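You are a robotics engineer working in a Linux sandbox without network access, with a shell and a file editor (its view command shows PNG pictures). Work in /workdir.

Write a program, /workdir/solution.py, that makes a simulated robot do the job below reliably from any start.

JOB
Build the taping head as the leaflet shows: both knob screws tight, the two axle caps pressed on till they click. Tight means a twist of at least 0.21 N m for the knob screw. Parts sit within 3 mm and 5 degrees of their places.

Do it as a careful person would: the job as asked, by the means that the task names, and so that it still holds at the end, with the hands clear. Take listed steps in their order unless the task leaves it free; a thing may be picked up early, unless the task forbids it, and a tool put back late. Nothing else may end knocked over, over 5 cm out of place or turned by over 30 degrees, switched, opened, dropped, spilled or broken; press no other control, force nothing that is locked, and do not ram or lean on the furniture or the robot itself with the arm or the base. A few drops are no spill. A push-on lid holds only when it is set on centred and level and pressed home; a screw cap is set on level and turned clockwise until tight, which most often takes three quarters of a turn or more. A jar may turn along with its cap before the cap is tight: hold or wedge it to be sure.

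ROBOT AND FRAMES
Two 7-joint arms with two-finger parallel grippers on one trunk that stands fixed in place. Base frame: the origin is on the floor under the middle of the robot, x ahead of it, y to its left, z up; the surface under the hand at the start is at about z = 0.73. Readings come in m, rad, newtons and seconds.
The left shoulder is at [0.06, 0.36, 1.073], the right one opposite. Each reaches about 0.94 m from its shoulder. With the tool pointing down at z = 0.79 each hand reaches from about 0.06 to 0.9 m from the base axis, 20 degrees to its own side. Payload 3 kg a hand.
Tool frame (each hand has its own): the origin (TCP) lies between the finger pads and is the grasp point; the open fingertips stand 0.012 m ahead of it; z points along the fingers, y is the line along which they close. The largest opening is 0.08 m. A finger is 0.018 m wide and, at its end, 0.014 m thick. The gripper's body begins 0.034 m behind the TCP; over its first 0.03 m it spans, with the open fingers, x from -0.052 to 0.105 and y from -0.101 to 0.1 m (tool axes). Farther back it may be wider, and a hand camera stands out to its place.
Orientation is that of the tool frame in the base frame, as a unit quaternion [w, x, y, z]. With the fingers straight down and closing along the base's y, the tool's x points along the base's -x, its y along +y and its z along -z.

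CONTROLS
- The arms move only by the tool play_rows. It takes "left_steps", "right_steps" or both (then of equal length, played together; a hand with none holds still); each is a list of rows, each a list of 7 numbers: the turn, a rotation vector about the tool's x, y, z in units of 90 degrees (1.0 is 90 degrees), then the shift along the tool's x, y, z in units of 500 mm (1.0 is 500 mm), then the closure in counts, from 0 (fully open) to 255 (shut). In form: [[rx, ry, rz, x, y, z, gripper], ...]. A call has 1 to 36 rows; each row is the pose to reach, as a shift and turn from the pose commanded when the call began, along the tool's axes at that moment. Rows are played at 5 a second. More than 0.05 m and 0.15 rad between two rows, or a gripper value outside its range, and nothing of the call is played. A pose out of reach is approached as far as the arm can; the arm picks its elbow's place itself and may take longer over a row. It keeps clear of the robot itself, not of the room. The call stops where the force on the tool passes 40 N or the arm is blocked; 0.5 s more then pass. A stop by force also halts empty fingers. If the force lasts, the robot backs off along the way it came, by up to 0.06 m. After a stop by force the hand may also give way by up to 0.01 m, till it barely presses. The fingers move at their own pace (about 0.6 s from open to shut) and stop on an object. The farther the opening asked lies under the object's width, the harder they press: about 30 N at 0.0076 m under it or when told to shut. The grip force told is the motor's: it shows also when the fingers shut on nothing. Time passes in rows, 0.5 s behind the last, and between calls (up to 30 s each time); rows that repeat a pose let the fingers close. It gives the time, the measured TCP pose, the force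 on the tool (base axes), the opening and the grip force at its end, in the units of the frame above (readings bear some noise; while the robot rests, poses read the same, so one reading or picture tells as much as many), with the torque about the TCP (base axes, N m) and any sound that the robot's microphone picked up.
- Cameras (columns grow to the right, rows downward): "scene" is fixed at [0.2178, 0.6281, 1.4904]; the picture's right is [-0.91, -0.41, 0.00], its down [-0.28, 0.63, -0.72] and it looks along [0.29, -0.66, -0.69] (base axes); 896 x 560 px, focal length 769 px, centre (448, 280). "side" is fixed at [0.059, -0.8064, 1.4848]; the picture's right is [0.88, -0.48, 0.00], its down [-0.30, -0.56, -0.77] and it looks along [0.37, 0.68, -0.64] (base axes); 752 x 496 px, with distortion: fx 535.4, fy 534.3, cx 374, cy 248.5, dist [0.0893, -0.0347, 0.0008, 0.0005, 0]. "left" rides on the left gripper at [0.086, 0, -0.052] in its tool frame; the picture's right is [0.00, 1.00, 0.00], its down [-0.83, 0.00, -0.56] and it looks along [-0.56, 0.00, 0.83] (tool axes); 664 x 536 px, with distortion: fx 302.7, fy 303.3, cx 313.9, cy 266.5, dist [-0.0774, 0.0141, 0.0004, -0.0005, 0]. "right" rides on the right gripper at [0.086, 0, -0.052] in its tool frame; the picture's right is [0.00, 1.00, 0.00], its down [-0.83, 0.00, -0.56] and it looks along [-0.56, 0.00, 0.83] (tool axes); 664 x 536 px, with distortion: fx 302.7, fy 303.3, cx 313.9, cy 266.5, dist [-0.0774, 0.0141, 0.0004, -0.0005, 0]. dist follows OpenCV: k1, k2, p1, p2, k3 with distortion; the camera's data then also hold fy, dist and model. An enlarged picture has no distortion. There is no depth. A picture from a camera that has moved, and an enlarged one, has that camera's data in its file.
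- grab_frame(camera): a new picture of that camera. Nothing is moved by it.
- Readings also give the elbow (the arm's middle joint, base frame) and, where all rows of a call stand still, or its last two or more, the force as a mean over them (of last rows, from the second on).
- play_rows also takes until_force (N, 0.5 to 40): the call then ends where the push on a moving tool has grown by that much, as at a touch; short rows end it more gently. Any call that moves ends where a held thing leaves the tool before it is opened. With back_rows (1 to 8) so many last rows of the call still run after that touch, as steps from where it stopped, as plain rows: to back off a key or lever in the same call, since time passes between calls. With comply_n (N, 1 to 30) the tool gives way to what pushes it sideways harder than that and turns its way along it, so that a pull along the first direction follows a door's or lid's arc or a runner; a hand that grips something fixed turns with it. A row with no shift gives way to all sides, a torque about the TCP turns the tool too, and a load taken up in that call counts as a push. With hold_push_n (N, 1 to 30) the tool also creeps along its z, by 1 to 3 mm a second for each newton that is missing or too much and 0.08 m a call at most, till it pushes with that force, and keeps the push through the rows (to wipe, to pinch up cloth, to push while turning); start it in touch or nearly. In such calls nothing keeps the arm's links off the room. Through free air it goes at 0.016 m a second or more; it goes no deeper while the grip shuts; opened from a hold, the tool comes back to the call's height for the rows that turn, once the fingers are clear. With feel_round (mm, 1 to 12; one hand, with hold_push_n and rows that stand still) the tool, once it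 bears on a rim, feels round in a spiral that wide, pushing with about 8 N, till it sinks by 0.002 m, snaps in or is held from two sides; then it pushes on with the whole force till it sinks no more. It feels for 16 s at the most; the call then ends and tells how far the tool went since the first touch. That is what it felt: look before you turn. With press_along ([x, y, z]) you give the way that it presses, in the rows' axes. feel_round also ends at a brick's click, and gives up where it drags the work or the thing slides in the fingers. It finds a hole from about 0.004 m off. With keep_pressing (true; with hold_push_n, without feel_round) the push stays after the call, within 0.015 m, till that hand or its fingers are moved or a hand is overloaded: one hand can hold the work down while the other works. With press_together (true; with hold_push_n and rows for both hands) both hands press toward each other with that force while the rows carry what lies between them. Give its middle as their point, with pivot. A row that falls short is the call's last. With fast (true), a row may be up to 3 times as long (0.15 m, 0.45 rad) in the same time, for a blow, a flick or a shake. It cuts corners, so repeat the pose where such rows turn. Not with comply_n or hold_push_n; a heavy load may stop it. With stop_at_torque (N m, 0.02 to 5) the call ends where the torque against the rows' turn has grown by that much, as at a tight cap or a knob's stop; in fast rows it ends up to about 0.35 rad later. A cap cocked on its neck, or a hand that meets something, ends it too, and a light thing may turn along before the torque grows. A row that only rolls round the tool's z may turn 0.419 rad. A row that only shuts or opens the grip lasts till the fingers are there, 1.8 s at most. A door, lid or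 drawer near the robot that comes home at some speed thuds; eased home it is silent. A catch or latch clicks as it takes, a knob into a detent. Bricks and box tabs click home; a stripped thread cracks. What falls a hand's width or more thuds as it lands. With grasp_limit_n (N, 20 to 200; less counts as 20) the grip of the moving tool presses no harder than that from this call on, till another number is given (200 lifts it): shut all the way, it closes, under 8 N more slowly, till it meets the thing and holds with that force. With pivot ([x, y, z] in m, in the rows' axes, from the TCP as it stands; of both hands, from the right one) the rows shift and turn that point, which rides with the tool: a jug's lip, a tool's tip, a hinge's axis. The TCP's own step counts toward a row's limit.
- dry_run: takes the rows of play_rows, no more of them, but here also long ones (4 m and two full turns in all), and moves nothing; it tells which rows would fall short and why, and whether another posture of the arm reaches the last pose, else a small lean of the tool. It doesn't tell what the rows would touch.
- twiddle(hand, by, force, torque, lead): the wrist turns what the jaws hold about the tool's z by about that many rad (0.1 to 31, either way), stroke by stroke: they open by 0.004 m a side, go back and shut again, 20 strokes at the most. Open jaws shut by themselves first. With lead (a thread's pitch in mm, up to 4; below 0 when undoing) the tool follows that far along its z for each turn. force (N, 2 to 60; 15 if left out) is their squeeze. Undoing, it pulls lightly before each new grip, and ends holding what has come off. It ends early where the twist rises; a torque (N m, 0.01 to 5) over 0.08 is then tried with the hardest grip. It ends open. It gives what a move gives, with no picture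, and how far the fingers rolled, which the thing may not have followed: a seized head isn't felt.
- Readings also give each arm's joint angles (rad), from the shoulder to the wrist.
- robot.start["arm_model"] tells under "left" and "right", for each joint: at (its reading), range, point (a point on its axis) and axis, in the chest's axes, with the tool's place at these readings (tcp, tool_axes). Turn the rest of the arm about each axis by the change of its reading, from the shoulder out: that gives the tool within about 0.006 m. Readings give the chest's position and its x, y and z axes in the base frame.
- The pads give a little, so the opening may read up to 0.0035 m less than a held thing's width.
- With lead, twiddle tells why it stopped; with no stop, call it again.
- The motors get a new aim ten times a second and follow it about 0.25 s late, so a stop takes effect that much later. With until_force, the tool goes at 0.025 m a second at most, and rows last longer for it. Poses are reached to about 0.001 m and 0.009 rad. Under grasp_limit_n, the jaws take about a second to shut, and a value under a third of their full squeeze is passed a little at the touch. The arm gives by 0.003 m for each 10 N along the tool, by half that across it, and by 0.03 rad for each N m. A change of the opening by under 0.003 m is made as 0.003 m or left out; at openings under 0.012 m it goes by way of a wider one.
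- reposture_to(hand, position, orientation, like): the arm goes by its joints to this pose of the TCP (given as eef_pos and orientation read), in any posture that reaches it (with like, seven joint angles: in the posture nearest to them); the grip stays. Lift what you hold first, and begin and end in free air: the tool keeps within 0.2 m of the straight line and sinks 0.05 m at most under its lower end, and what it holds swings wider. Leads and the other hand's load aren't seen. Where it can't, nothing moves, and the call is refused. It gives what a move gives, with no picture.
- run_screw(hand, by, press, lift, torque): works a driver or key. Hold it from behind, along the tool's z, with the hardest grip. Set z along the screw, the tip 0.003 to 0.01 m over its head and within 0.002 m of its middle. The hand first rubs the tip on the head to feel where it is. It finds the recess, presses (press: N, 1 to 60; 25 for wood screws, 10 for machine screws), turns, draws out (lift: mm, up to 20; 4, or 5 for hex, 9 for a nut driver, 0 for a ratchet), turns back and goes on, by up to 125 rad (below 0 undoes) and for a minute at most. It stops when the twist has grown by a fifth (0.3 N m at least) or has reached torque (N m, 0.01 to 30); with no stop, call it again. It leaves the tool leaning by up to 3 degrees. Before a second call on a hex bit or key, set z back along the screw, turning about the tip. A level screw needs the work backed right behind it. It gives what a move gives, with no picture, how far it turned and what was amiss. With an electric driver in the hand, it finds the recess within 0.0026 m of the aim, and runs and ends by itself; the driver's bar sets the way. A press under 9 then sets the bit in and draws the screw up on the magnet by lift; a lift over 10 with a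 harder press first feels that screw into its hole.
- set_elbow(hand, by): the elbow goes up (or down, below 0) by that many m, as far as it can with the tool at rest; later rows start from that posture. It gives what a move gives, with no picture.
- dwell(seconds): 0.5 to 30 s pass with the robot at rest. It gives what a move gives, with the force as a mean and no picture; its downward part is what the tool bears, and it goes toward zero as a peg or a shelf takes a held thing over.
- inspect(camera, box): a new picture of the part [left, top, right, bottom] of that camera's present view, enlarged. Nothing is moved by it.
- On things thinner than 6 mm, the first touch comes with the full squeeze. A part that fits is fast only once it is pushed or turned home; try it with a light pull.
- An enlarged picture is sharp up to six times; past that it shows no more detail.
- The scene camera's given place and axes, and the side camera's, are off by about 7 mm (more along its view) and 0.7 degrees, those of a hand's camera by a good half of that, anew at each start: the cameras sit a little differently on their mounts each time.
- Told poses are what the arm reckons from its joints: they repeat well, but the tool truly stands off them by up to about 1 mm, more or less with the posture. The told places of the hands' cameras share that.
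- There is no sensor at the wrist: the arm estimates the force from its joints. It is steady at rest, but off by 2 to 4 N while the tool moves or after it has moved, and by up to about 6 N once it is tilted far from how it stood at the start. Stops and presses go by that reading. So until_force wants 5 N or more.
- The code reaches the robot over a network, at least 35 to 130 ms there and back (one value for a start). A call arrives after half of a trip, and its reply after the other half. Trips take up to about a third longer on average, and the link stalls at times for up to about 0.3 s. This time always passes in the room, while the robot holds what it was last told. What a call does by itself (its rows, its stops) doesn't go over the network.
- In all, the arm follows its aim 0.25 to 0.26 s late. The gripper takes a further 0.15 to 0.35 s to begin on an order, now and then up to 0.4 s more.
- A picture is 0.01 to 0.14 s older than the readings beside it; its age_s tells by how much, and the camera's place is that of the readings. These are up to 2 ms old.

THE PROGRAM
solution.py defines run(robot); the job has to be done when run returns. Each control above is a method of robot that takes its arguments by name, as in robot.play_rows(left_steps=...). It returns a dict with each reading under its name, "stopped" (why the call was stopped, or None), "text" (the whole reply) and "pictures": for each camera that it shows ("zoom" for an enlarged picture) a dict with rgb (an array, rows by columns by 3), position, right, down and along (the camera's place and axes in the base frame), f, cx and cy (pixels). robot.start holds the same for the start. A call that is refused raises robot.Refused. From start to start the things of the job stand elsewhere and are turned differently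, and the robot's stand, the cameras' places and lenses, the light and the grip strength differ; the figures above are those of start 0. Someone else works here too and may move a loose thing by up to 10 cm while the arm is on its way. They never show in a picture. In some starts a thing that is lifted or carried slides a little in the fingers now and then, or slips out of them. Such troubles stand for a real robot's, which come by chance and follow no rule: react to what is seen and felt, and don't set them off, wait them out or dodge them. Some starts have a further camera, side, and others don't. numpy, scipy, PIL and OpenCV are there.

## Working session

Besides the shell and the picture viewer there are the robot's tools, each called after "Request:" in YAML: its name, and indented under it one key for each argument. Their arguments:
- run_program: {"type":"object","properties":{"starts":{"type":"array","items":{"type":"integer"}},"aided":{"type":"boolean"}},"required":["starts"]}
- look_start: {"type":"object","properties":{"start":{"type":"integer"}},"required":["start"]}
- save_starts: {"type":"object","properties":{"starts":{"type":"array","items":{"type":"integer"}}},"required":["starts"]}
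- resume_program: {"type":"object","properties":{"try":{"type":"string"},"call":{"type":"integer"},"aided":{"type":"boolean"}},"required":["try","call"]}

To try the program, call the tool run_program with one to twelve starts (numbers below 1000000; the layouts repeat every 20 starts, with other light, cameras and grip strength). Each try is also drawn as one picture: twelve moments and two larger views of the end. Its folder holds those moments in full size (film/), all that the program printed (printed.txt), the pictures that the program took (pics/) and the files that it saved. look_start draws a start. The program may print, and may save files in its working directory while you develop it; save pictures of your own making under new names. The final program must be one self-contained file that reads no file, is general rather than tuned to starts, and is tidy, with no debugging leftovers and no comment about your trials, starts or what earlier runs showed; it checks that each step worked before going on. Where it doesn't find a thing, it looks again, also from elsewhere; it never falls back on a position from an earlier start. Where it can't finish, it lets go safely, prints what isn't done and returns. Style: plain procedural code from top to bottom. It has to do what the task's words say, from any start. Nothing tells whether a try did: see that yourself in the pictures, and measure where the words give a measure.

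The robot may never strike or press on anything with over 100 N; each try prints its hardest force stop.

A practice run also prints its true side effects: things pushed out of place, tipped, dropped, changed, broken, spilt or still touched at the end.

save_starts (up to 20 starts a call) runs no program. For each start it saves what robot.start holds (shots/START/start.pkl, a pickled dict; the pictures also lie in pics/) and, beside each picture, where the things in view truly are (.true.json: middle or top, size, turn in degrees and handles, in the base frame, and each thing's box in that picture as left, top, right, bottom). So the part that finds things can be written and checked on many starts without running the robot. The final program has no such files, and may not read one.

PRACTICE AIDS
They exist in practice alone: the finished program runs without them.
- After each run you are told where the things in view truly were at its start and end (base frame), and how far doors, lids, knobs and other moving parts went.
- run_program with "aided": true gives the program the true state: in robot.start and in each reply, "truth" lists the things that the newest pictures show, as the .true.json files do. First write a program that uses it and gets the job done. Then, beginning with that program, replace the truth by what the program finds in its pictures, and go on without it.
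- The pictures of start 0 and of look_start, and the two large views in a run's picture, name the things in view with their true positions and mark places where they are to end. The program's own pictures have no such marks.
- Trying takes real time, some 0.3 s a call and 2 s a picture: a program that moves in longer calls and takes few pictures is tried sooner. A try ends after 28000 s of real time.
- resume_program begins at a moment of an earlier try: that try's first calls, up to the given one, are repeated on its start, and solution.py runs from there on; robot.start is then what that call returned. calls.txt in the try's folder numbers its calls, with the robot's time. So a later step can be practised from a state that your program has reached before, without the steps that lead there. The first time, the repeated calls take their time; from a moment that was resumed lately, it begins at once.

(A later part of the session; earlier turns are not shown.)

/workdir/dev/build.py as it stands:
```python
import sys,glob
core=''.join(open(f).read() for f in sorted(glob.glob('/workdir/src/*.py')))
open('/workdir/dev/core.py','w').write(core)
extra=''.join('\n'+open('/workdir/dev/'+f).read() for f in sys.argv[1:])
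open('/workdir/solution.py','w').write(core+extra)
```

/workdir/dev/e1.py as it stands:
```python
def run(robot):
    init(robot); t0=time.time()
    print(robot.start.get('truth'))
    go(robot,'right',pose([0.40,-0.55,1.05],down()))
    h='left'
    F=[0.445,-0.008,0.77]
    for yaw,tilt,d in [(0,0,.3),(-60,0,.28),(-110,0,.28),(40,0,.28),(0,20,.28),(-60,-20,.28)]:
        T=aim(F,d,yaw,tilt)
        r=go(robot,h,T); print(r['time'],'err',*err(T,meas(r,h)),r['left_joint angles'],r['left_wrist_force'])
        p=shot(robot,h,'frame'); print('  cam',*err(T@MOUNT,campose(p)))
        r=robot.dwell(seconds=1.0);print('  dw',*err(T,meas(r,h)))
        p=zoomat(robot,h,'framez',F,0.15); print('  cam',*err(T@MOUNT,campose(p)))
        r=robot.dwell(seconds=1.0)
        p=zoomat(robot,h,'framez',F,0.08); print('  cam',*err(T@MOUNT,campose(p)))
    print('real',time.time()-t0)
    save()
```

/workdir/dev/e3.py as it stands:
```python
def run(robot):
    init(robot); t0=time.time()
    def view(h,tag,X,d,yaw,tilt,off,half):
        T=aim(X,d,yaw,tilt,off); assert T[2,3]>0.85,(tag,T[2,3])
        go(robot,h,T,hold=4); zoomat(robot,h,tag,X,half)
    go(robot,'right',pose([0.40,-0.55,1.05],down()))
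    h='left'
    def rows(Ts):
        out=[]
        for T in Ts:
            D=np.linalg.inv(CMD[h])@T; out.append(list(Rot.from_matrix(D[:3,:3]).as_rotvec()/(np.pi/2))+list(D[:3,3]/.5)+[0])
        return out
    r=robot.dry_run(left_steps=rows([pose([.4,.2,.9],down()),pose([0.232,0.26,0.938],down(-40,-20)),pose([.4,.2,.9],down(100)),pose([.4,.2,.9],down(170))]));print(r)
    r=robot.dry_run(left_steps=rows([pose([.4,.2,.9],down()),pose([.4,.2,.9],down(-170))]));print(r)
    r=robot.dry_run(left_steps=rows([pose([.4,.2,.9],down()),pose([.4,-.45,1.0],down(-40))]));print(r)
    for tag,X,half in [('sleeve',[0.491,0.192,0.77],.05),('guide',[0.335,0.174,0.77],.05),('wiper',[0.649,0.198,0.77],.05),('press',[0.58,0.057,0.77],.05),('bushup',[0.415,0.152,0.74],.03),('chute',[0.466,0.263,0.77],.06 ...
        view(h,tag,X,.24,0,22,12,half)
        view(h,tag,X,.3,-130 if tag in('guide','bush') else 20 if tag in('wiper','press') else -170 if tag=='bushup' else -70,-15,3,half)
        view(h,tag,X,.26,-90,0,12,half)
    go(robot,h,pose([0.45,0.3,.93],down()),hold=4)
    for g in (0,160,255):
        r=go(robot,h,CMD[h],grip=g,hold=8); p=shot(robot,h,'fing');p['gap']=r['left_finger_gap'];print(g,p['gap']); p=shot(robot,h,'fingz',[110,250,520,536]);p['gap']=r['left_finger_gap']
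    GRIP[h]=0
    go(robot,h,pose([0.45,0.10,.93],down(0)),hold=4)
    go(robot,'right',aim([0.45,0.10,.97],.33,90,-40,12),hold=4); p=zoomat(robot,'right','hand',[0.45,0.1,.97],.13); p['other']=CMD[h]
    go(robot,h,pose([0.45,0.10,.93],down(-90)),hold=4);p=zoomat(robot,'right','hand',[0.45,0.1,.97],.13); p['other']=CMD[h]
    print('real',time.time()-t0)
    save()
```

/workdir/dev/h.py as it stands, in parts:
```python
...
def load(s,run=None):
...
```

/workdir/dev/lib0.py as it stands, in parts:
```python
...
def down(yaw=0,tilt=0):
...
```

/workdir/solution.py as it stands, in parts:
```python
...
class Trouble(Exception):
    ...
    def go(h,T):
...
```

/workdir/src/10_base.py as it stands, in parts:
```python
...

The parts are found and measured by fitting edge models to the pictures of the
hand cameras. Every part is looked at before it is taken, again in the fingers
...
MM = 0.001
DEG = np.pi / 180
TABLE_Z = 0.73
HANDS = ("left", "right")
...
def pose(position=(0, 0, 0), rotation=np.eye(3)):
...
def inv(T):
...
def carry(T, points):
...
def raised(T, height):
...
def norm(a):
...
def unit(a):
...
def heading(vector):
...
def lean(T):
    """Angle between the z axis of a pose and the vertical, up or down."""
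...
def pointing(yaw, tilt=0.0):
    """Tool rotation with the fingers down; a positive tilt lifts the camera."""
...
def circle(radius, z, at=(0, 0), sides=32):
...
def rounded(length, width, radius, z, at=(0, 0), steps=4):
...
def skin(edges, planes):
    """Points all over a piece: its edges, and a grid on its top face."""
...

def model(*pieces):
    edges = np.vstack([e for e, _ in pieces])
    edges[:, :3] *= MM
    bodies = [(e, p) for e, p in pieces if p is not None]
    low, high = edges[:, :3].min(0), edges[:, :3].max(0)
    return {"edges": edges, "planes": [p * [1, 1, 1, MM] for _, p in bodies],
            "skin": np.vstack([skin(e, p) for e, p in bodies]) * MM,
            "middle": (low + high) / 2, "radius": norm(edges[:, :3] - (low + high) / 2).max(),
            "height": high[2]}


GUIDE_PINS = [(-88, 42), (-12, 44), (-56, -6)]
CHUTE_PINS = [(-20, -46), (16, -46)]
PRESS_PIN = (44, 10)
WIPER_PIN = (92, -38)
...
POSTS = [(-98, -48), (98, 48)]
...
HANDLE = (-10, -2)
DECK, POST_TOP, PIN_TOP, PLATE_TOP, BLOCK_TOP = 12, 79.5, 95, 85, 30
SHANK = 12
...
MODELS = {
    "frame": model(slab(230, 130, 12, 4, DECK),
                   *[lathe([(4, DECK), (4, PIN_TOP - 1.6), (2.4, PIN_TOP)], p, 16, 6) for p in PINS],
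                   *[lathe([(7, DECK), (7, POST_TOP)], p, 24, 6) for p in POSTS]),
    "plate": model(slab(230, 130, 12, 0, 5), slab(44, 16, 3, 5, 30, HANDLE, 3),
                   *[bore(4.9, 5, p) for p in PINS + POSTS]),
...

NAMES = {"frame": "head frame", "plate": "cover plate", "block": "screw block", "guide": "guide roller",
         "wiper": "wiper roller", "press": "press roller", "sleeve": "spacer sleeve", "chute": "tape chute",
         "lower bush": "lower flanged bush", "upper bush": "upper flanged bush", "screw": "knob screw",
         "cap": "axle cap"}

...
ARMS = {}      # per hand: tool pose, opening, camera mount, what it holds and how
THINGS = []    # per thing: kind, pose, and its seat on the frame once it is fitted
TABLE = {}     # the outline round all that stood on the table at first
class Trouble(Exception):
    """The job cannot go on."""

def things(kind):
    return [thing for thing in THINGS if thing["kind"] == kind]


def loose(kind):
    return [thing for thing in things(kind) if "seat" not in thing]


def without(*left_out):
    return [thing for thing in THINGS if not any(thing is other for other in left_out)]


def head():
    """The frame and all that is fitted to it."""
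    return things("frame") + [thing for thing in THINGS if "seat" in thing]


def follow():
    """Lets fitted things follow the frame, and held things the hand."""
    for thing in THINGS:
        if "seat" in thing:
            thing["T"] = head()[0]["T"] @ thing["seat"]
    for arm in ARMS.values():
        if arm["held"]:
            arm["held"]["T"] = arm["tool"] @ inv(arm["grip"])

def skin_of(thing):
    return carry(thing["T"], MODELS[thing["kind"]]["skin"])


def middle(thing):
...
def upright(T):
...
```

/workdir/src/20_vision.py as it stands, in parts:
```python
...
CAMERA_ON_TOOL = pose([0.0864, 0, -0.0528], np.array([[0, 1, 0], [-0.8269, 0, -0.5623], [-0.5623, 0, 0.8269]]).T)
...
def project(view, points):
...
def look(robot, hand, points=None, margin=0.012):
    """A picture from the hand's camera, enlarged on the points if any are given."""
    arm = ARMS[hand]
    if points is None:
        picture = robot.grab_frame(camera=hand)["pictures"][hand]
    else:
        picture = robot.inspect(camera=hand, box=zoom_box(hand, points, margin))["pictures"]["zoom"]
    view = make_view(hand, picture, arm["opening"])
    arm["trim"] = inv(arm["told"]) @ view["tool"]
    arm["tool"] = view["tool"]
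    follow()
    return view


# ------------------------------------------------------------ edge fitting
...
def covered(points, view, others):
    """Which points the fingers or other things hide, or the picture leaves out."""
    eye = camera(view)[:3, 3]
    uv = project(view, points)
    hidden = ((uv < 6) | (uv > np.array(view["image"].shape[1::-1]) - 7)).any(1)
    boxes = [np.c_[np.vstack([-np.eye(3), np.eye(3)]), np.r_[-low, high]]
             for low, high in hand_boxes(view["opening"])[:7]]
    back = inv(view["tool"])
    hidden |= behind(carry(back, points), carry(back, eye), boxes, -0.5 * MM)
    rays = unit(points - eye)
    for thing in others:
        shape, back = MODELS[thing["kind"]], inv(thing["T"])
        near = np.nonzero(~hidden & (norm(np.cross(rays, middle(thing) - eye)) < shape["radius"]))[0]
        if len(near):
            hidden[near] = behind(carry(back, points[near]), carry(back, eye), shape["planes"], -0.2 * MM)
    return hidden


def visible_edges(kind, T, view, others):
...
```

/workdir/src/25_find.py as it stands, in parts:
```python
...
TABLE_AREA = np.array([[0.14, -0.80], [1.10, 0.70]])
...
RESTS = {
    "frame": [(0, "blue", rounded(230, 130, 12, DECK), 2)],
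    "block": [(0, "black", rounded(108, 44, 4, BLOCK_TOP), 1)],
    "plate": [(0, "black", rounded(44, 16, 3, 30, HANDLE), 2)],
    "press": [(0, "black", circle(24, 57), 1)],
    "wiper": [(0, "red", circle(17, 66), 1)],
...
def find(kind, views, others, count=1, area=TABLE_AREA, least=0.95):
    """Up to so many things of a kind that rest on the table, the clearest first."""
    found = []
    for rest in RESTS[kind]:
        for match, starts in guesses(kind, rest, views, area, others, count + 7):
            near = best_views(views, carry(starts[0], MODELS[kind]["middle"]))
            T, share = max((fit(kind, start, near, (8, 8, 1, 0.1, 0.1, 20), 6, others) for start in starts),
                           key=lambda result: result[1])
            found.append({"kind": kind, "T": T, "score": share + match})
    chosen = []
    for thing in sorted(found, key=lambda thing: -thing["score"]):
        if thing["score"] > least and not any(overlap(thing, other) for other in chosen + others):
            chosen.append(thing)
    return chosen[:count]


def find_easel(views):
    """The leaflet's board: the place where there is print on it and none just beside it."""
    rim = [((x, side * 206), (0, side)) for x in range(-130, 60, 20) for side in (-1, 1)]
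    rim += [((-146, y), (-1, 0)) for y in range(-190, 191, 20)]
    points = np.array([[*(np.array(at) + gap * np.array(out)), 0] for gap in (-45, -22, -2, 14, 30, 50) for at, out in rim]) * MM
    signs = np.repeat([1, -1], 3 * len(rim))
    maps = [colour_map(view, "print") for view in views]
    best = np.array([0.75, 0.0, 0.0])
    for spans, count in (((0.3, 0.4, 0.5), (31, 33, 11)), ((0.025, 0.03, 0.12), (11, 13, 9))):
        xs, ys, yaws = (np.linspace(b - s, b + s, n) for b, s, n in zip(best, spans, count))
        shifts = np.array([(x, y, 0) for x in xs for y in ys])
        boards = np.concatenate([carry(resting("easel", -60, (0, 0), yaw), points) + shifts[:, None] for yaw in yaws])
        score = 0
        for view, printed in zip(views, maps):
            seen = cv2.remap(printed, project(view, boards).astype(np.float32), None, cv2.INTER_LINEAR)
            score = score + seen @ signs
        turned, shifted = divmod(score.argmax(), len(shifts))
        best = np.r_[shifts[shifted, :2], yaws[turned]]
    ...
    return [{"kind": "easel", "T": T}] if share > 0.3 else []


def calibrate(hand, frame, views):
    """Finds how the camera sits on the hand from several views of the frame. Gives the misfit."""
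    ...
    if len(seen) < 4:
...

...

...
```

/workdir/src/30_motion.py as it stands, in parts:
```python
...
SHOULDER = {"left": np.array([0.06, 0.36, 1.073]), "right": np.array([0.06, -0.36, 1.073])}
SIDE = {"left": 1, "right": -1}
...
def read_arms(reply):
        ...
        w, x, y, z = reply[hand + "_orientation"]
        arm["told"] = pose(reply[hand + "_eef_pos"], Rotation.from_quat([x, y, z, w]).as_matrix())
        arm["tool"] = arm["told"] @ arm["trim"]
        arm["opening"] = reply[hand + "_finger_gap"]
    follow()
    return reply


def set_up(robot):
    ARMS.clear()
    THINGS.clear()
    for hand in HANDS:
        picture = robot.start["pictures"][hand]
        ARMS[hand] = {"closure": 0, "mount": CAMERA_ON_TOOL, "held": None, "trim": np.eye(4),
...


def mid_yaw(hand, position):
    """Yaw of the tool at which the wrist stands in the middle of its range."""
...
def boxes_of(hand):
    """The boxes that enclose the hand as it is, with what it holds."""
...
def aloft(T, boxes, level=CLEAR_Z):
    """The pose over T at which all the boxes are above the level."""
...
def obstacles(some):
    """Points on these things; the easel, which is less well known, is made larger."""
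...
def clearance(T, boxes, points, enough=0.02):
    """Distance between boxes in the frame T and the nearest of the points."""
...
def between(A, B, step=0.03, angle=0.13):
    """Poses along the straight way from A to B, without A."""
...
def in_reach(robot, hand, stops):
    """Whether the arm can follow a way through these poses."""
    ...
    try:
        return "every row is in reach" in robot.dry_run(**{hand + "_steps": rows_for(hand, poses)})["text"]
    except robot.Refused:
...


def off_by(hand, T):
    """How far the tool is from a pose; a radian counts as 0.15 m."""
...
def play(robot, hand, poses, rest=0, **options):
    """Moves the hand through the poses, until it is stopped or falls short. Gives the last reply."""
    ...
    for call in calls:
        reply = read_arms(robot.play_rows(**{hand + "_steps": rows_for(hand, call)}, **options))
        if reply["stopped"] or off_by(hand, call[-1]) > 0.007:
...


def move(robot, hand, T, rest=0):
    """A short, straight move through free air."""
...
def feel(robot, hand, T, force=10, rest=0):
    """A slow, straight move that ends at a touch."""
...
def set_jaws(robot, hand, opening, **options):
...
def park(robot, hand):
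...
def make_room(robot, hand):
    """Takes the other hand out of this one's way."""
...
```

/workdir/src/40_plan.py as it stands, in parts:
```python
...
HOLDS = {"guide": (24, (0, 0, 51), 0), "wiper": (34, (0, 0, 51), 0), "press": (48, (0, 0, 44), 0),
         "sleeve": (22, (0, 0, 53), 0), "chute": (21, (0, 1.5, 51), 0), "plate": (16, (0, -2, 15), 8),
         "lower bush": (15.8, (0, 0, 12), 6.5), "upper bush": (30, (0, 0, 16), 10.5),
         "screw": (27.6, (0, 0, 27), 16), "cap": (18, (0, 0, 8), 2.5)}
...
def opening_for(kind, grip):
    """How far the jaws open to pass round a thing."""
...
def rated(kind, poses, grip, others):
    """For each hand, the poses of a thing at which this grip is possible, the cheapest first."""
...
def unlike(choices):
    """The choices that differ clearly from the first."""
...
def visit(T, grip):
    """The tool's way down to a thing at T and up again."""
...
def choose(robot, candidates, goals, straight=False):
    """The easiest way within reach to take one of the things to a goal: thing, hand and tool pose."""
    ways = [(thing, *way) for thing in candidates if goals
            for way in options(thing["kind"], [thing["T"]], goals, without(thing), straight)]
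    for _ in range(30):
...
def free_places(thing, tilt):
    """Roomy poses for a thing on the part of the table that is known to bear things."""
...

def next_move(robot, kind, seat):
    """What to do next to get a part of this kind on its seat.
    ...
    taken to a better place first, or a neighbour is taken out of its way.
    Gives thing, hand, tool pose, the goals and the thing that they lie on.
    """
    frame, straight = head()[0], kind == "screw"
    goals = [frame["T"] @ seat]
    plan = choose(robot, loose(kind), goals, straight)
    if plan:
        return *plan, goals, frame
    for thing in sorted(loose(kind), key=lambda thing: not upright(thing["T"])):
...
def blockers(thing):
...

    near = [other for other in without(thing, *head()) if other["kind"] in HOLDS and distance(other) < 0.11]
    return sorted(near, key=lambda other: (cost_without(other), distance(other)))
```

View /workdir/start0/pics/000_scene.png

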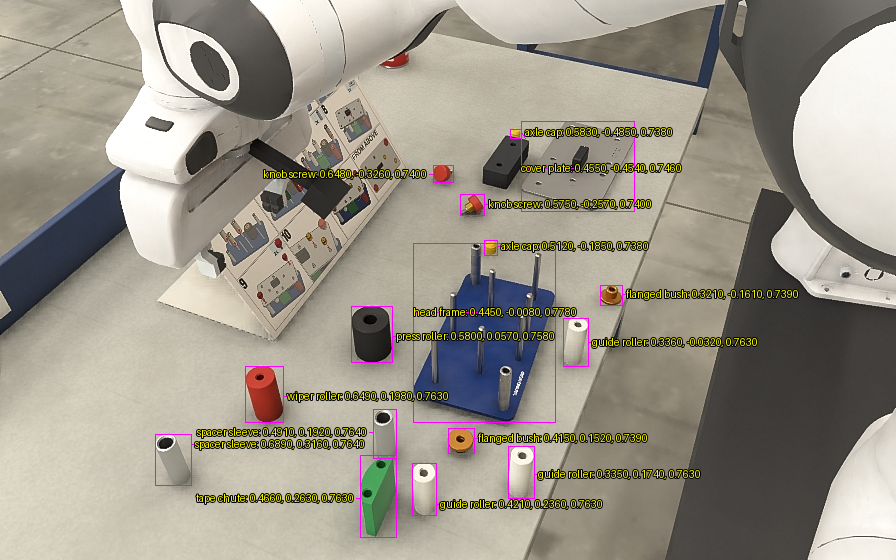

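View /workdir/dev/leaf_s.png

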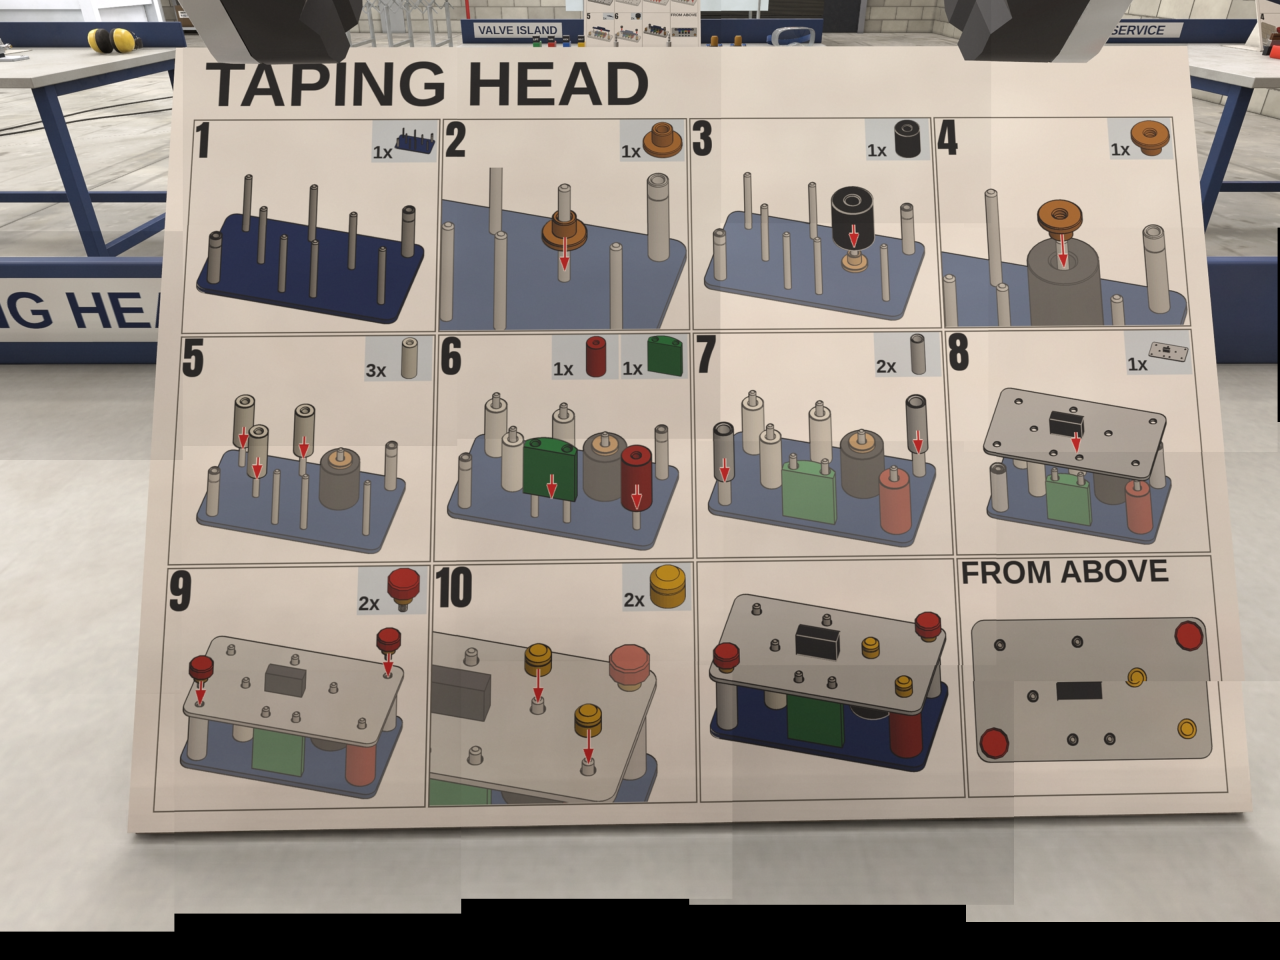

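```bash
cd /workdir && cp -r src dev/src_v0 && python - <<'E'
import re
p='src/10_base.py'; s=open(p).read()
old=s[s.index("def model(*pieces):"):s.index("GUIDE_PINS =")]
new='''def bounded(edges, planes, points):
    low, high = edges[:, :3].min(0), edges[:, :3].max(0)
    return {"edges": edges, "planes": planes, "skin": points, "middle": (low + high) / 2,
            "radius": norm(edges[:, :3] - (low + high) / 2).max(), "height": high[2]}


def model(*pieces):
    edges = np.vstack([e for e, _ in pieces])
    edges[:, :3] *= MM
    bodies = [(e, p) for e, p in pieces if p is not None]
    return bounded(edges, [p * [1, 1, 1, MM] for _, p in bodies], np.vstack([skin(e, p) for e, p in bodies]) * MM)


def joined(base, part, shift):
    """One model of two, with the second one shifted."""
    edges = part["edges"] + np.r_[shift, np.zeros(10)]
    planes = [np.c_[p[:, :3], p[:, 3] + p[:, :3] @ shift] for p in part["planes"]]
    return bounded(np.vstack([base["edges"], edges]), base["planes"] + planes,
                   np.vstack([base["skin"], part["skin"] + shift]))


'''
s=s.replace(old,new)
s=s.replace('NAMES = {"frame": "head frame"','NAMES = {"head": "head frame"')
s=s.replace("THINGS = []    # per thing: kind, pose, and its seat on the frame once it is fitted","THINGS = []    # per thing: kind and pose; a fitted part becomes a piece of the head")
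old=s[s.index("def loose(kind):"):s.index("def without(")]
s=s.replace(old,'')
old=s[s.index("def head():"):s.index("def skin_of(")]
new='''def head():
    return things("head")[0]


def follow():
    """Lets held things follow the hand."""
    for arm in ARMS.values():
        if arm["held"]:
            arm["held"]["T"] = arm["tool"] @ inv(arm["grip"])


'''
s=s.replace(old,new)
open(p,'w').write(s)

p='src/20_vision.py'; s=open(p).read()
s=s.replace('''    arm["tool"] = view["tool"]
    follow()
    return view''','''    arm["tool"] = view["tool"]
    follow()
    if arm["held"]:
        view["load"] = arm["held"], dict(arm["held"])
    return view''')
s=s.replace('''    rays = unit(points - eye)
    for thing in others:
''','''    rays = unit(points - eye)
    held, as_held = view.get("load", (None, None))
    for thing in (as_held if other is held else other for other in others):
''')
open(p,'w').write(s)

p='src/25_find.py'; s=open(p).read()
s=s.replace('''    "frame": [(0, "blue", rounded(230, 130, 12, DECK), 2)],''','''    "head": [(0, "blue", rounded(230, 130, 12, DECK), 2), (0, "black", rounded(44, 16, 3, 110, HANDLE), 2)],''')
s=s.replace('''    for rest in RESTS[kind]:
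        for match''','''    for rest in (rest for rest in RESTS[kind] if rest[0] or rest[2][0, 2] * MM < MODELS[kind]["height"] + MM):
        for match''')
open(p,'w').write(s)

p='src/30_motion.py'; s=open(p).read()
s=s.replace('''    THINGS.clear()
    for hand''','''    THINGS.clear()
    MODELS["head"] = MODELS["frame"]
    for hand''')
s=s.replace('''        arm["opening"] = reply[hand + "_finger_gap"]
''','''        arm["opening"] = reply[hand + "_finger_gap"]
''')
open(p,'w').write(s)

p='src/40_plan.py'; s=open(p).read()
s=s.replace("loose(kind)","things(kind)").replace("without(thing, *head())","without(thing)")
s=s.replace('''    Gives thing, hand, tool pose, the goals and the thing that they lie on.
    """
    frame, straight = head()[0], kind == "screw"
    goals = [frame["T"] @ seat]
    plan = choose(robot, things(kind), goals, straight)
    if plan:
        return *plan, goals, frame''','''    Gives thing, hand, tool pose, the goals and the thing that they lie on.
    """
    goals, straight = [head()["T"] @ seat], kind == "screw"
    plan = choose(robot, things(kind), goals, straight)
    if plan:
        return *plan, goals, head()''')
open(p,'w').write(s)
E
cat > src/50_search.py <<'E'


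# --------------------------------------------------------------- searching

KIT = {"block": 1, "plate": 1, "press": 1, "wiper": 1, "chute": 1, "sleeve": 2, "guide": 3,
       "upper bush": 1, "lower bush": 1, "screw": 2, "cap": 2}
LOOKOUTS = [(0.44, 0.40), (0.66, 0.38), (0.66, 0.12), (0.42, 0.10)]
LOOKOUT_Z = TABLE_Z + 0.295
SEEN = 0.55


def survey(robot, yaw=0.0):
    """Pictures of the whole table from both hands."""
    views = []
    for hand in HANDS:
        make_room(robot, hand)
        for x, y in LOOKOUTS:
            lookout = pose([x, SIDE[hand] * y - 0.04, 1.0], pointing(SIDE[hand] * yaw, 15 * DEG))
            if travel(robot, hand, aloft(lookout, boxes_of(hand), LOOKOUT_Z)):
                views.append(look(robot, hand))
    return views


def views_round(robot, hand, point, turns, points=None):
    """Pictures from over a point, with the hand turned and tilted in these ways."""
    make_room(robot, hand)
    out = (point - SHOULDER[hand])[:2]
    over = np.r_[SHOULDER[hand][:2] + unit(out) * np.clip(norm(out), 0.33, 0.68), TABLE_Z + 0.25]
    views, boxes, solids = [], boxes_of(hand), obstacles(without(ARMS[hand]["held"]))
    for yaw, tilt in turns:
        T = pose(over, pointing(mid_yaw(hand, over) + SIDE[hand] * yaw * DEG, tilt * DEG))
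        if clearance(T, boxes, solids) < 0.02:
            T = aloft(T, boxes, LOOKOUT_Z)
        if travel(robot, hand, T):
            views.append(look(robot, hand, points))
    return views


def look_for(robot, hand, lost):
    """Finds things again, first round where they were and then all over the table."""
    spot = middle(lost[0])
    area = np.array([spot[:2] - 0.24, spot[:2] + 0.24])
    views = views_round(robot, hand, spot, [(100, 5), (0, 5), (-100, 5)])
    for yaw in (0, -50 * DEG, None):
        for thing in list(lost) if views else []:
            for found in find(thing["kind"], views, without(*lost), area=area):
                thing["sure"] = norm(middle(found) - middle(thing)) < 0.005
                thing["T"] = found["T"]
                lost = [other for other in lost if other is not thing]
        if not lost:
            return
        if yaw is not None:
            views, area = views + survey(robot, yaw), TABLE_AREA
    raise Trouble(f"the {NAMES[lost[0]['kind']]} was not found again")


def set_cameras(robot):
    """Calibrates both hand cameras on the bare frame."""
    for hand in reversed(HANDS):
        for _ in range(3):
            views = views_round(robot, hand, middle(head()), [(130, 0), (65, -12), (0, 15), (-60, 0), (-120, 0)],
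                                skin_of(head()))
            if calibrate(hand, head(), views) < 0.5 * MM:
                break
            ARMS[hand]["mount"] = CAMERA_ON_TOOL
            look_for(robot, hand, [head()])
        else:
            raise Trouble("the cameras could not be calibrated")


def take_stock(robot):
    """Finds the frame, the easel and all the parts."""
    views = []
    for yaw in (0, -50 * DEG, 40 * DEG):
        views += survey(robot, yaw)
        if not things("easel"):
            THINGS.extend(find_easel(views))
        if not things("head"):
            THINGS.extend(find("head", views, THINGS, least=0.7))
            if not things("head"):
                continue
            set_cameras(robot)
        for kind, count in KIT.items():
            THINGS.extend(find(kind, views, THINGS, count - len(things(kind))))
        missing = [kind for kind, count in KIT.items() if len(things(kind)) < count]
        if not missing:
            TABLE["outline"] = cv2.convexHull(np.float32(obstacles(THINGS)[:, :2]))
            return
    raise Trouble(f"the {NAMES[missing[0] if things('head') else 'head']} was not found")


def gone(robot, hand, spot):
    """The things round a spot that should show in the hand's camera and do not."""
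    view, lost = look(robot, hand), []
    for thing in without(ARMS[hand]["held"], *things("easel"), *things("block")):
        kind, others = thing["kind"], without(thing)
        if not thing.get("sure") and norm(skin_of(thing)[:, :2] - spot[:2]).min() < 0.22:
            in_view = len(visible_edges(kind, thing["T"], view, others))
            if in_view > 0.2 * len(MODELS[kind]["edges"]):
                if fit(kind, thing["T"], [view], (3, 3, 0.5, 0.1, 0.1, 3), 3, others)[1] < 0.3:
                    lost.append(thing)
    return lost


def measure_thing(robot, hand, thing, reach=4):
    """Measures a thing that stands about where it was. Tells whether it is there."""
    freedom = (5, 5, 2, 0.4, 0.4, 3) if thing is head() else (5, 5, 0.5, 0.1, 0.1, 8)
    view = look(robot, hand, skin_of(thing))
    T, share = fit(thing["kind"], thing["T"], [view], freedom, reach, without(thing))
    if share > SEEN:
        thing["T"] = T
    return share > SEEN


def measure_grip(robot, hand):
    """Measures how the held thing sits in the fingers. Tells whether it was made out."""
    arm = ARMS[hand]
    thing = arm["held"]
    view = look(robot, hand, skin_of(thing))
    T, share = fit(thing["kind"], thing["T"], [view], (3, 0.5, 3, 1, 4, 1), 3, (), arm["tool"][:3, :3])
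    if share > SEEN:
        arm["grip"] = inv(T) @ arm["tool"]
        follow()
    return share > SEEN
E
cat > src/60_handle.py <<'E'


# ---------------------------------------------------------------- handling

def let_go(robot, hand):
    """Opens the jaws and lifts the hand clear."""
    arm = ARMS[hand]
    opening = arm["opening"] + 0.012
    if arm["held"]:
        opening = max(opening, opening_for(arm["held"]["kind"], arm["grip"]))
    arm["held"] = None
    set_jaws(robot, hand, opening)
    rise(robot, hand)


def rise(robot, hand):
    start = ARMS[hand]["tool"]
    up = aloft(start, boxes_of(hand))
    play(robot, hand, between(start, up, 0.012), rest=3)


def holds(hand):
    """Whether the jaws are as far apart as the held thing is wide."""
    arm = ARMS[hand]
    return bool(arm["held"]) and arm["opening"] > HOLDS[arm["held"]["kind"]][0] * MM - 0.006


def take(robot, hand, thing, tool):
    """Takes a thing by the planned grip and lifts it. Tells whether it is in the hand."""
    arm, kind = ARMS[hand], thing["kind"]
    grip = inv(thing["T"]) @ tool
    set_jaws(robot, hand, opening_for(kind, grip))
    if not travel(robot, hand, aloft(tool, boxes_of(hand))):
        return False
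    lost = gone(robot, hand, middle(thing))
    if not lost and not measure_thing(robot, hand, thing):
        lost = [thing]
    if lost:
        look_for(robot, hand, lost)
        return False
    move(robot, hand, aloft(thing["T"] @ grip, boxes_of(hand), skin_of(thing)[:, 2].max() + 0.01), rest=3)
    if measure_thing(robot, hand, thing, 2):
        move(robot, hand, aloft(thing["T"] @ grip, boxes_of(hand), skin_of(thing)[:, 2].max() + 0.006), rest=1)
        feel(robot, hand, thing["T"] @ grip, rest=1)
    if off_by(hand, thing["T"] @ grip) < 0.003:
        grip = inv(thing["T"]) @ arm["tool"]
        set_jaws(robot, hand, 0)
        centre = carry(inv(grip), np.array(HOLDS[kind][1]) * MM)
        arm["held"], arm["grip"] = thing, grip @ pose([0, centre[1], 0])
        if holds(hand):
            rise(robot, hand)
        if holds(hand):
            return True
        let_go(robot, hand)
    rise(robot, hand)
    look_for(robot, hand, [thing])
    return False


def best_seat(robot, hand, base, seats):
    """The seat, turned as suits the arm, at which the held thing can be put down."""
    arm = ARMS[hand]
    choices = rated(arm["held"]["kind"], [base @ seat for seat in seats], arm["grip"], without(arm["held"]))[hand]
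    for _ in range(10):
        if not choices:
            break
        if in_reach(robot, hand, visit(choices[0][1], arm["grip"])):
            return inv(base) @ choices[0][1]
        choices = unlike(choices)
    return None


def line_up(robot, hand, host, seat):
    """Brings the held thing to just over its seat, measuring both on the way. Tells whether it got there."""
    arm = ARMS[hand]
    mouth = TABLE_Z + MM * (8 + (BLOCK_TOP if host["kind"] == "block" else PIN_TOP))
    if not travel(robot, hand, aloft(host["T"] @ seat @ arm["grip"], boxes_of(hand))) or not holds(hand):
        return False
    for level in (mouth, mouth - 0.004):
        measure_grip(robot, hand)
        if not measure_thing(robot, hand, host):
            look_for(robot, hand, [host])
            return False
        goal = host["T"] @ seat
        goal = goal @ pose([0, 0, level - goal[2, 3]])
        move(robot, hand, goal @ arm["grip"], rest=3)
    return holds(hand)


def put(robot, hand, host, seats):
    """Lowers the held thing on to one of the seats. Tells whether it got there."""
    arm = ARMS[hand]
    for _ in range(5):
        if not holds(hand):
            break
        seat = best_seat(robot, hand, host["T"] if host else np.eye(4), seats)
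        if seat is None:
            break
        if host:
            if not line_up(robot, hand, host, seat):
                continue
            goal = host["T"] @ seat
        else:
            if not travel(robot, hand, aloft(seat @ arm["grip"], boxes_of(hand))) or not holds(hand):
                continue
            measure_grip(robot, hand)
            move(robot, hand, raised(seat, 0.012) @ arm["grip"], rest=1)
            goal = seat
        feel(robot, hand, goal @ arm["grip"], 8, rest=1)
        if holds(hand) and arm["held"]["T"][2, 3] - goal[2, 3] < 0.003:
            return True
        rise(robot, hand)
    return False


def set_aside(robot, hand):
    """Gets the hand free: puts down what it holds, or finds it again if it has slipped out."""
    thing = ARMS[hand]["held"]
    if holds(hand):
        tilt = 0 if upright(thing["T"]) else np.arccos(thing["T"][2, 2]) / DEG
        if not put(robot, hand, None, free_places(thing, tilt)) and holds(hand):
            raise Trouble(f"no place was found to put the {NAMES[thing['kind']]} down")
    let_go(robot, hand)
    if not measure_thing(robot, hand, thing):
        look_for(robot, hand, [thing])
E
cat > src/70_job.py <<'E'


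# ----------------------------------------------------------------- the job

# The leaflet's steps: the part, its place on the frame, and how far over that it is let go.
STEPS = [("lower bush", (*PRESS_PIN, DECK), 42), ("press", (*PRESS_PIN, DECK + 5), 1),
         ("upper bush", (*PRESS_PIN, 61), 3.5), *[("guide", (*pin, DECK), 1) for pin in GUIDE_PINS],
         ("wiper", (*WIPER_PIN, DECK), 1), ("chute", (-2, -46, DECK), 1),
         *[("sleeve", (*post, DECK), 1) for post in POSTS], ("plate", (0, 0, 80), 0.5),
         *[("screw", (*post, PLATE_TOP - SHANK), 4) for post in POSTS],
         *[("cap", (*pin, PLATE_TOP), 4) for pin in (PRESS_PIN, WIPER_PIN)]]


def tighten(robot, hand):
    for _ in range(4):
        reply = read_arms(robot.twiddle(hand=hand, by=20, torque=0.3, lead=1.25))
        if reply["stopped"] or "twist" in reply["text"]:
            break
    return True


def click_on(robot, hand):
    feel(robot, hand, raised(ARMS[hand]["tool"], -0.012), 30)
    return True


def seated(robot, hand, thing, seat):
    """Whether the picture shows the part on its seat."""
    thing["T"] = head()["T"] @ seat
    measure_thing(robot, hand, head())
    place = thing["T"] = head()["T"] @ seat
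    view = look(robot, hand, skin_of(thing))
    T, share = fit(thing["kind"], place, [view], (0.7, 0.7, 3, 0.5, 0.5, 1), 2.5, without(thing))
    return share > SEEN and norm(T[:3, 3] - place[:3, 3]) < 0.0025


def fit_part(robot, kind, place, drop):
    """One step of the leaflet."""
    seat = pose(np.array(place) * MM)
    for _ in range(12):
        thing, hand, tool, goals, host = next_move(robot, kind, raised(seat, drop * MM))
        seats = [inv(host["T"]) @ goal for goal in goals] if host else goals
        if not take(robot, hand, thing, tool):
            continue
        if not put(robot, hand, host, seats):
            set_aside(robot, hand)
            continue
        if host is head():
            if kind == "screw":
                tighten(robot, hand)
            if kind == "cap":
                click_on(robot, hand)
        let_go(robot, hand)
        if host is head():
            seated(robot, hand, thing, seat)
            MODELS["head"] = joined(MODELS["head"], MODELS[kind], seat[:3, 3])
            THINGS[:] = without(thing)
            return
    raise Trouble(f"the {NAMES[kind]} could not be fitted")


def run(robot):
    set_up(robot)
    done = 0
    try:
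        take_stock(robot)
        for step in STEPS:
            fit_part(robot, *step)
            done += 1
    except (Trouble, robot.Refused) as trouble:
        print("Stopped:", trouble)
        print("Not fitted:", ", ".join(NAMES[kind] for kind, _, _ in STEPS[done:]))
    for hand in HANDS:
        park(robot, hand)
E
cat > dev/w.py <<'E'

# ---- development wrapper
import pickle, time, sys, functools, traceback, os
np.set_printoptions(precision=4, suppress=True, linewidth=200)
DEV = {"calls": 0, "t": 0, "depth": 0, "pics": 0, "truth": {}}
RESUME = None
STOP_AFTER = None
KINDS = {'head frame':'head','spacer sleeve':'sleeve','guide roller':'guide','wiper roller':'wiper','press roller':'press','flanged bush':'bush','tape chute':'chute','cover plate':'plate','knob screw':'screw','axle cap':'cap'}
_print = print
_log = open("log.txt", "w")
def say(*a):
    _print(f"[{DEV['calls']} {DEV['t']:.0f}s]" + " " * DEV["depth"], *a, file=_log, flush=True)
class Proxy:
    def __init__(self, robot):
        self.r, self.start, self.Refused = robot, robot.start, robot.Refused
    def __getattr__(self, name):
        def call(**k):
            DEV["calls"] += 1
            try: reply = getattr(self.r, name)(**k)
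            except self.r.Refused as e:
                say("REFUSED", name, str(e)[:300]); raise
            DEV["t"] = reply.get("time", DEV["t"])
            if name in ("inspect", "grab_frame"): DEV["pic"] = list(reply["pictures"].values())[0]
            if reply.get("truth"): DEV["truth"] = reply["truth"]
            lines = [l for l in reply["text"].split("\n") if l and not l.startswith(("left_", "right_", "chest", "time"))]
            h = k.get("hand") or ("left" if "left_steps" in k else "right")
            if name == "dry_run":
                if "every row is in reach" not in reply["text"]: say("dry", h, reply["text"][:160].replace("\n", " "))
            elif name not in ("inspect", "grab_frame") and (name != "play_rows" or reply["stopped"] or len(k) > 1 or "ound" in reply["text"] or "hear" in reply["text"]):
                say(name, {a: b for a, b in k.items() if not a.endswith("steps")}, "|", " / ".join(lines)[:600], "| F", reply[h + "_wrist_force"], "M", reply[h + "_moment"], "gap", reply[h + "_finger_gap"], "z", reply[h + "_eef_pos"][2])
            return reply
        return call
def brief(a):
    if isinstance(a, dict) and "kind" in a: return f"{a['kind']}@{middle(a).round(3)}"
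    if isinstance(a, np.ndarray) and a.shape == (4, 4): return f"{a[:3,3].round(4)}y{heading(a[:2,1])/DEG-90:.0f}t{lean(a)/DEG:.1f}"
    if isinstance(a, (list, tuple)): return "(" + ", ".join(brief(x) for x in a[:5]) + ")"
    if isinstance(a, dict): return "{}"
    if isinstance(a, Proxy): return ""
    return str(a)
def traced(name, enter=True):
    f = globals()[name]
    def g(*a, **k):
        if enter: say(">", name, *[brief(x) for x in a])
        DEV["depth"] += 1; t0 = time.process_time()
        try: r = f(*a, **k)
        finally: DEV["depth"] -= 1
        say("<", name, "=", brief(r), f"cpu{time.process_time()-t0:.1f}")
        return r
    globals()[name] = g
_fit = fit
def overlay(view, kind, T, others, name):
    im = np.clip(view["image"][:, :, ::-1], 0, 255).astype(np.uint8).copy()
    e = visible_edges(kind, T, view, others)
    for u, v in project(view, carry(T, e[:, :3])): cv2.circle(im, (int(u * 16), int(v * 16)), 14, (255, 0, 255), -1, cv2.LINE_AA, 4)
    cv2.imwrite(name, im, [cv2.IMWRITE_JPEG_QUALITY, 80])
    return len(e)
def fit(kind, start, views, freedom, reach, others=(), axes=np.eye(3)):
    T, share = _fit(kind, start, views, freedom, reach, others, axes)
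    who = sys._getframe(1).f_code.co_name
    if who not in ("<genexpr>", "<listcomp>", "calibrate", "find", "find_easel") and (who != "gone" or share < 0.5):
        m = MODELS[kind]["middle"]
        d = (carry(T, m) - carry(start, m)) @ axes / MM
        r = Rotation.from_matrix(axes.T @ T[:3, :3] @ start[:3, :3].T @ axes).as_rotvec() / DEG
        n = overlay(views[0], kind, T, others, f"o{DEV['calls']:04d}_{kind.replace(' ', '')}.jpg")
        say(f"fit {who} {kind} share {share:.2f} n{n} d{d.round(1)} r{r.round(1)}")
    return T, share
for _n in ("take", "put", "look_for", "set_aside", "take_stock", "tighten", "click_on"): traced(_n)
for _n in ("next_move", "calibrate", "seated", "line_up"): traced(_n, False)
_travel = travel
def travel(robot, hand, target):
    r = _travel(robot, hand, target)
    if not r: say("travel FAILED", hand, brief(target), "at", brief(ARMS[hand]["tool"]))
    return r
_find = find
def find(kind, *a, **k):
    r = _find(kind, *a, **k)
    say("find", kind, [f"{middle(t).round(3)} {t['score']:.2f} t{np.arccos(t['T'][2,2].clip(-1,1))/DEG:.0f}" for t in r])
    return r
_fit_part = fit_part
def fit_part(robot, kind, place, drop):
    i = STEPS.index((kind, place, drop))
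    if RESUME and i < RESUME[1]: return
    if STOP_AFTER is not None and i > STOP_AFTER: return
    read_arms(robot.dwell(seconds=0.5)) if "DWELL" in DEV else None
    pickle.dump((ARMS, THINGS, TABLE, MODELS["head"], DEV["calls"]), open(f"state{i}.pkl", "wb"))
    say(f"===== step {i} {kind}")
    _fit_part(robot, kind, place, drop)
_run, _set_up, _take_stock = run, set_up, take_stock
def set_up(robot):
    if not RESUME: return _set_up(robot)
    a, t, tb, MODELS["head"], DEV["calls"] = pickle.load(open(f"/workdir/runs/{RESUME[0]}/state{RESUME[1]}.pkl", "rb"))
    ARMS.update(a); THINGS[:] = t; TABLE.update(tb)
def take_stock(robot):
    if not RESUME: _take_stock(robot)
def run(robot):
    try: _run(Proxy(robot))
    except Exception:
        say(traceback.format_exc()); _print(traceback.format_exc()[-700:])
    say("end")
E
python dev/build.py w.py && python -c "import ast;ast.parse(open('solution.py').read())" && cat runs/009_start21/calls.txt | head -20
```

```text
1 0.8 s play_rows
2 1.6 s play_rows
3 5.3 s play_rows
4 7.1 s play_rows
5 7.1 s grab_frame
6 9.3 s play_rows
7 9.4 s grab_frame
8 11.7 s play_rows
9 11.8 s grab_frame
10 14.2 s play_rows
11 14.2 s grab_frame
12 16.8 s play_rows
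13 16.8 s inspect
14 19.8 s play_rows
15 19.9 s inspect
16 23.2 s play_rows
17 23.3 s inspect
18 26.3 s play_rows
19 26.3 s inspect
20 28.9 s play_rows
```

Request:
run_program:
  starts: [0]

```text
start 0: the program ran to its end; ended at 3818 s after 3190 calls; force stops 0; side effects: none; picture: runs/012_start0/film.png
truly, at the start (base frame, m): head frame middle [0.445, -0.008, 0.778], turned -85.0 degrees; spacer sleeve middle [0.491, 0.192, 0.764], turned -99.0 degrees; spacer sleeve middle [0.689, 0.316, 0.764], turned 137.0 degrees; guide roller middle [0.421, 0.236, 0.763], turned 148.0 degrees; guide roller middle [0.336, -0.032, 0.763], turned -83.0 degrees; guide roller middle [0.335, 0.174, 0.763], turned 112.0 degrees; wiper roller middle [0.649, 0.198, 0.763], turned -75.0 degrees; press roller middle [0.58, 0.057, 0.758], turned -97.0 degrees; flanged bush middle [0.321, -0.161, 0.739], turned 178.0 degrees; flanged bush middle [0.415, 0.152, 0.739], turned -76.0 degrees; tape chute middle [0.466, 0.263, 0.763], turned -85.0 degrees; cover plate middle [0.455, -0.454, 0.746], turned -92.0 degrees; knob screw middle [0.648, -0.326, 0.74], turned -102.0 degrees; knob screw middle [0.575, -0.257, 0.74], turned 71.0 degrees; axle cap middle [0.512, -0.185, 0.738], turned 26.0 degrees; axle cap middle [0.583, -0.485, 0.738], turned -34.0 degrees
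truly, at the end (base frame, m): head frame middle [0.445, -0.008, 0.778], turned -85.0 degrees; spacer sleeve middle [0.388, 0.085, 0.777], turned -116.0 degrees; spacer sleeve middle [0.502, -0.102, 0.777], turned 96.0 degrees; guide roller middle [0.478, 0.083, 0.776], turned 63.0 degrees; guide roller middle [0.434, 0.047, 0.776], turned 30.0 degrees; guide roller middle [0.487, 0.008, 0.776], turned 108.0 degrees; wiper roller middle [0.416, -0.103, 0.776], turned -116.0 degrees; press roller middle [0.459, -0.051, 0.777], turned -44.0 degrees; flanged bush middle [0.459, -0.051, 0.752], turned -154.0 degrees; flanged bush middle [0.459, -0.051, 0.801], turned -60.0 degrees; tape chute middle [0.4, -0.011, 0.776], turned -85.0 degrees; cover plate middle [0.419, -0.36, 0.746], turned -120.0 degrees; knob screw middle [0.648, -0.326, 0.74], turned -102.0 degrees; knob screw middle [0.575, -0.257, 0.74], turned 71.0 degrees; axle cap middle [0.512, -0.185, 0.738], turned 26.0 degrees; axle cap middle [0.583, -0.485, 0.738], turned -34.0 degrees
Stopped: the cover plate could not be fitted
Not fitted: cover plate, knob screw, knob screw, axle cap, axle cap
```

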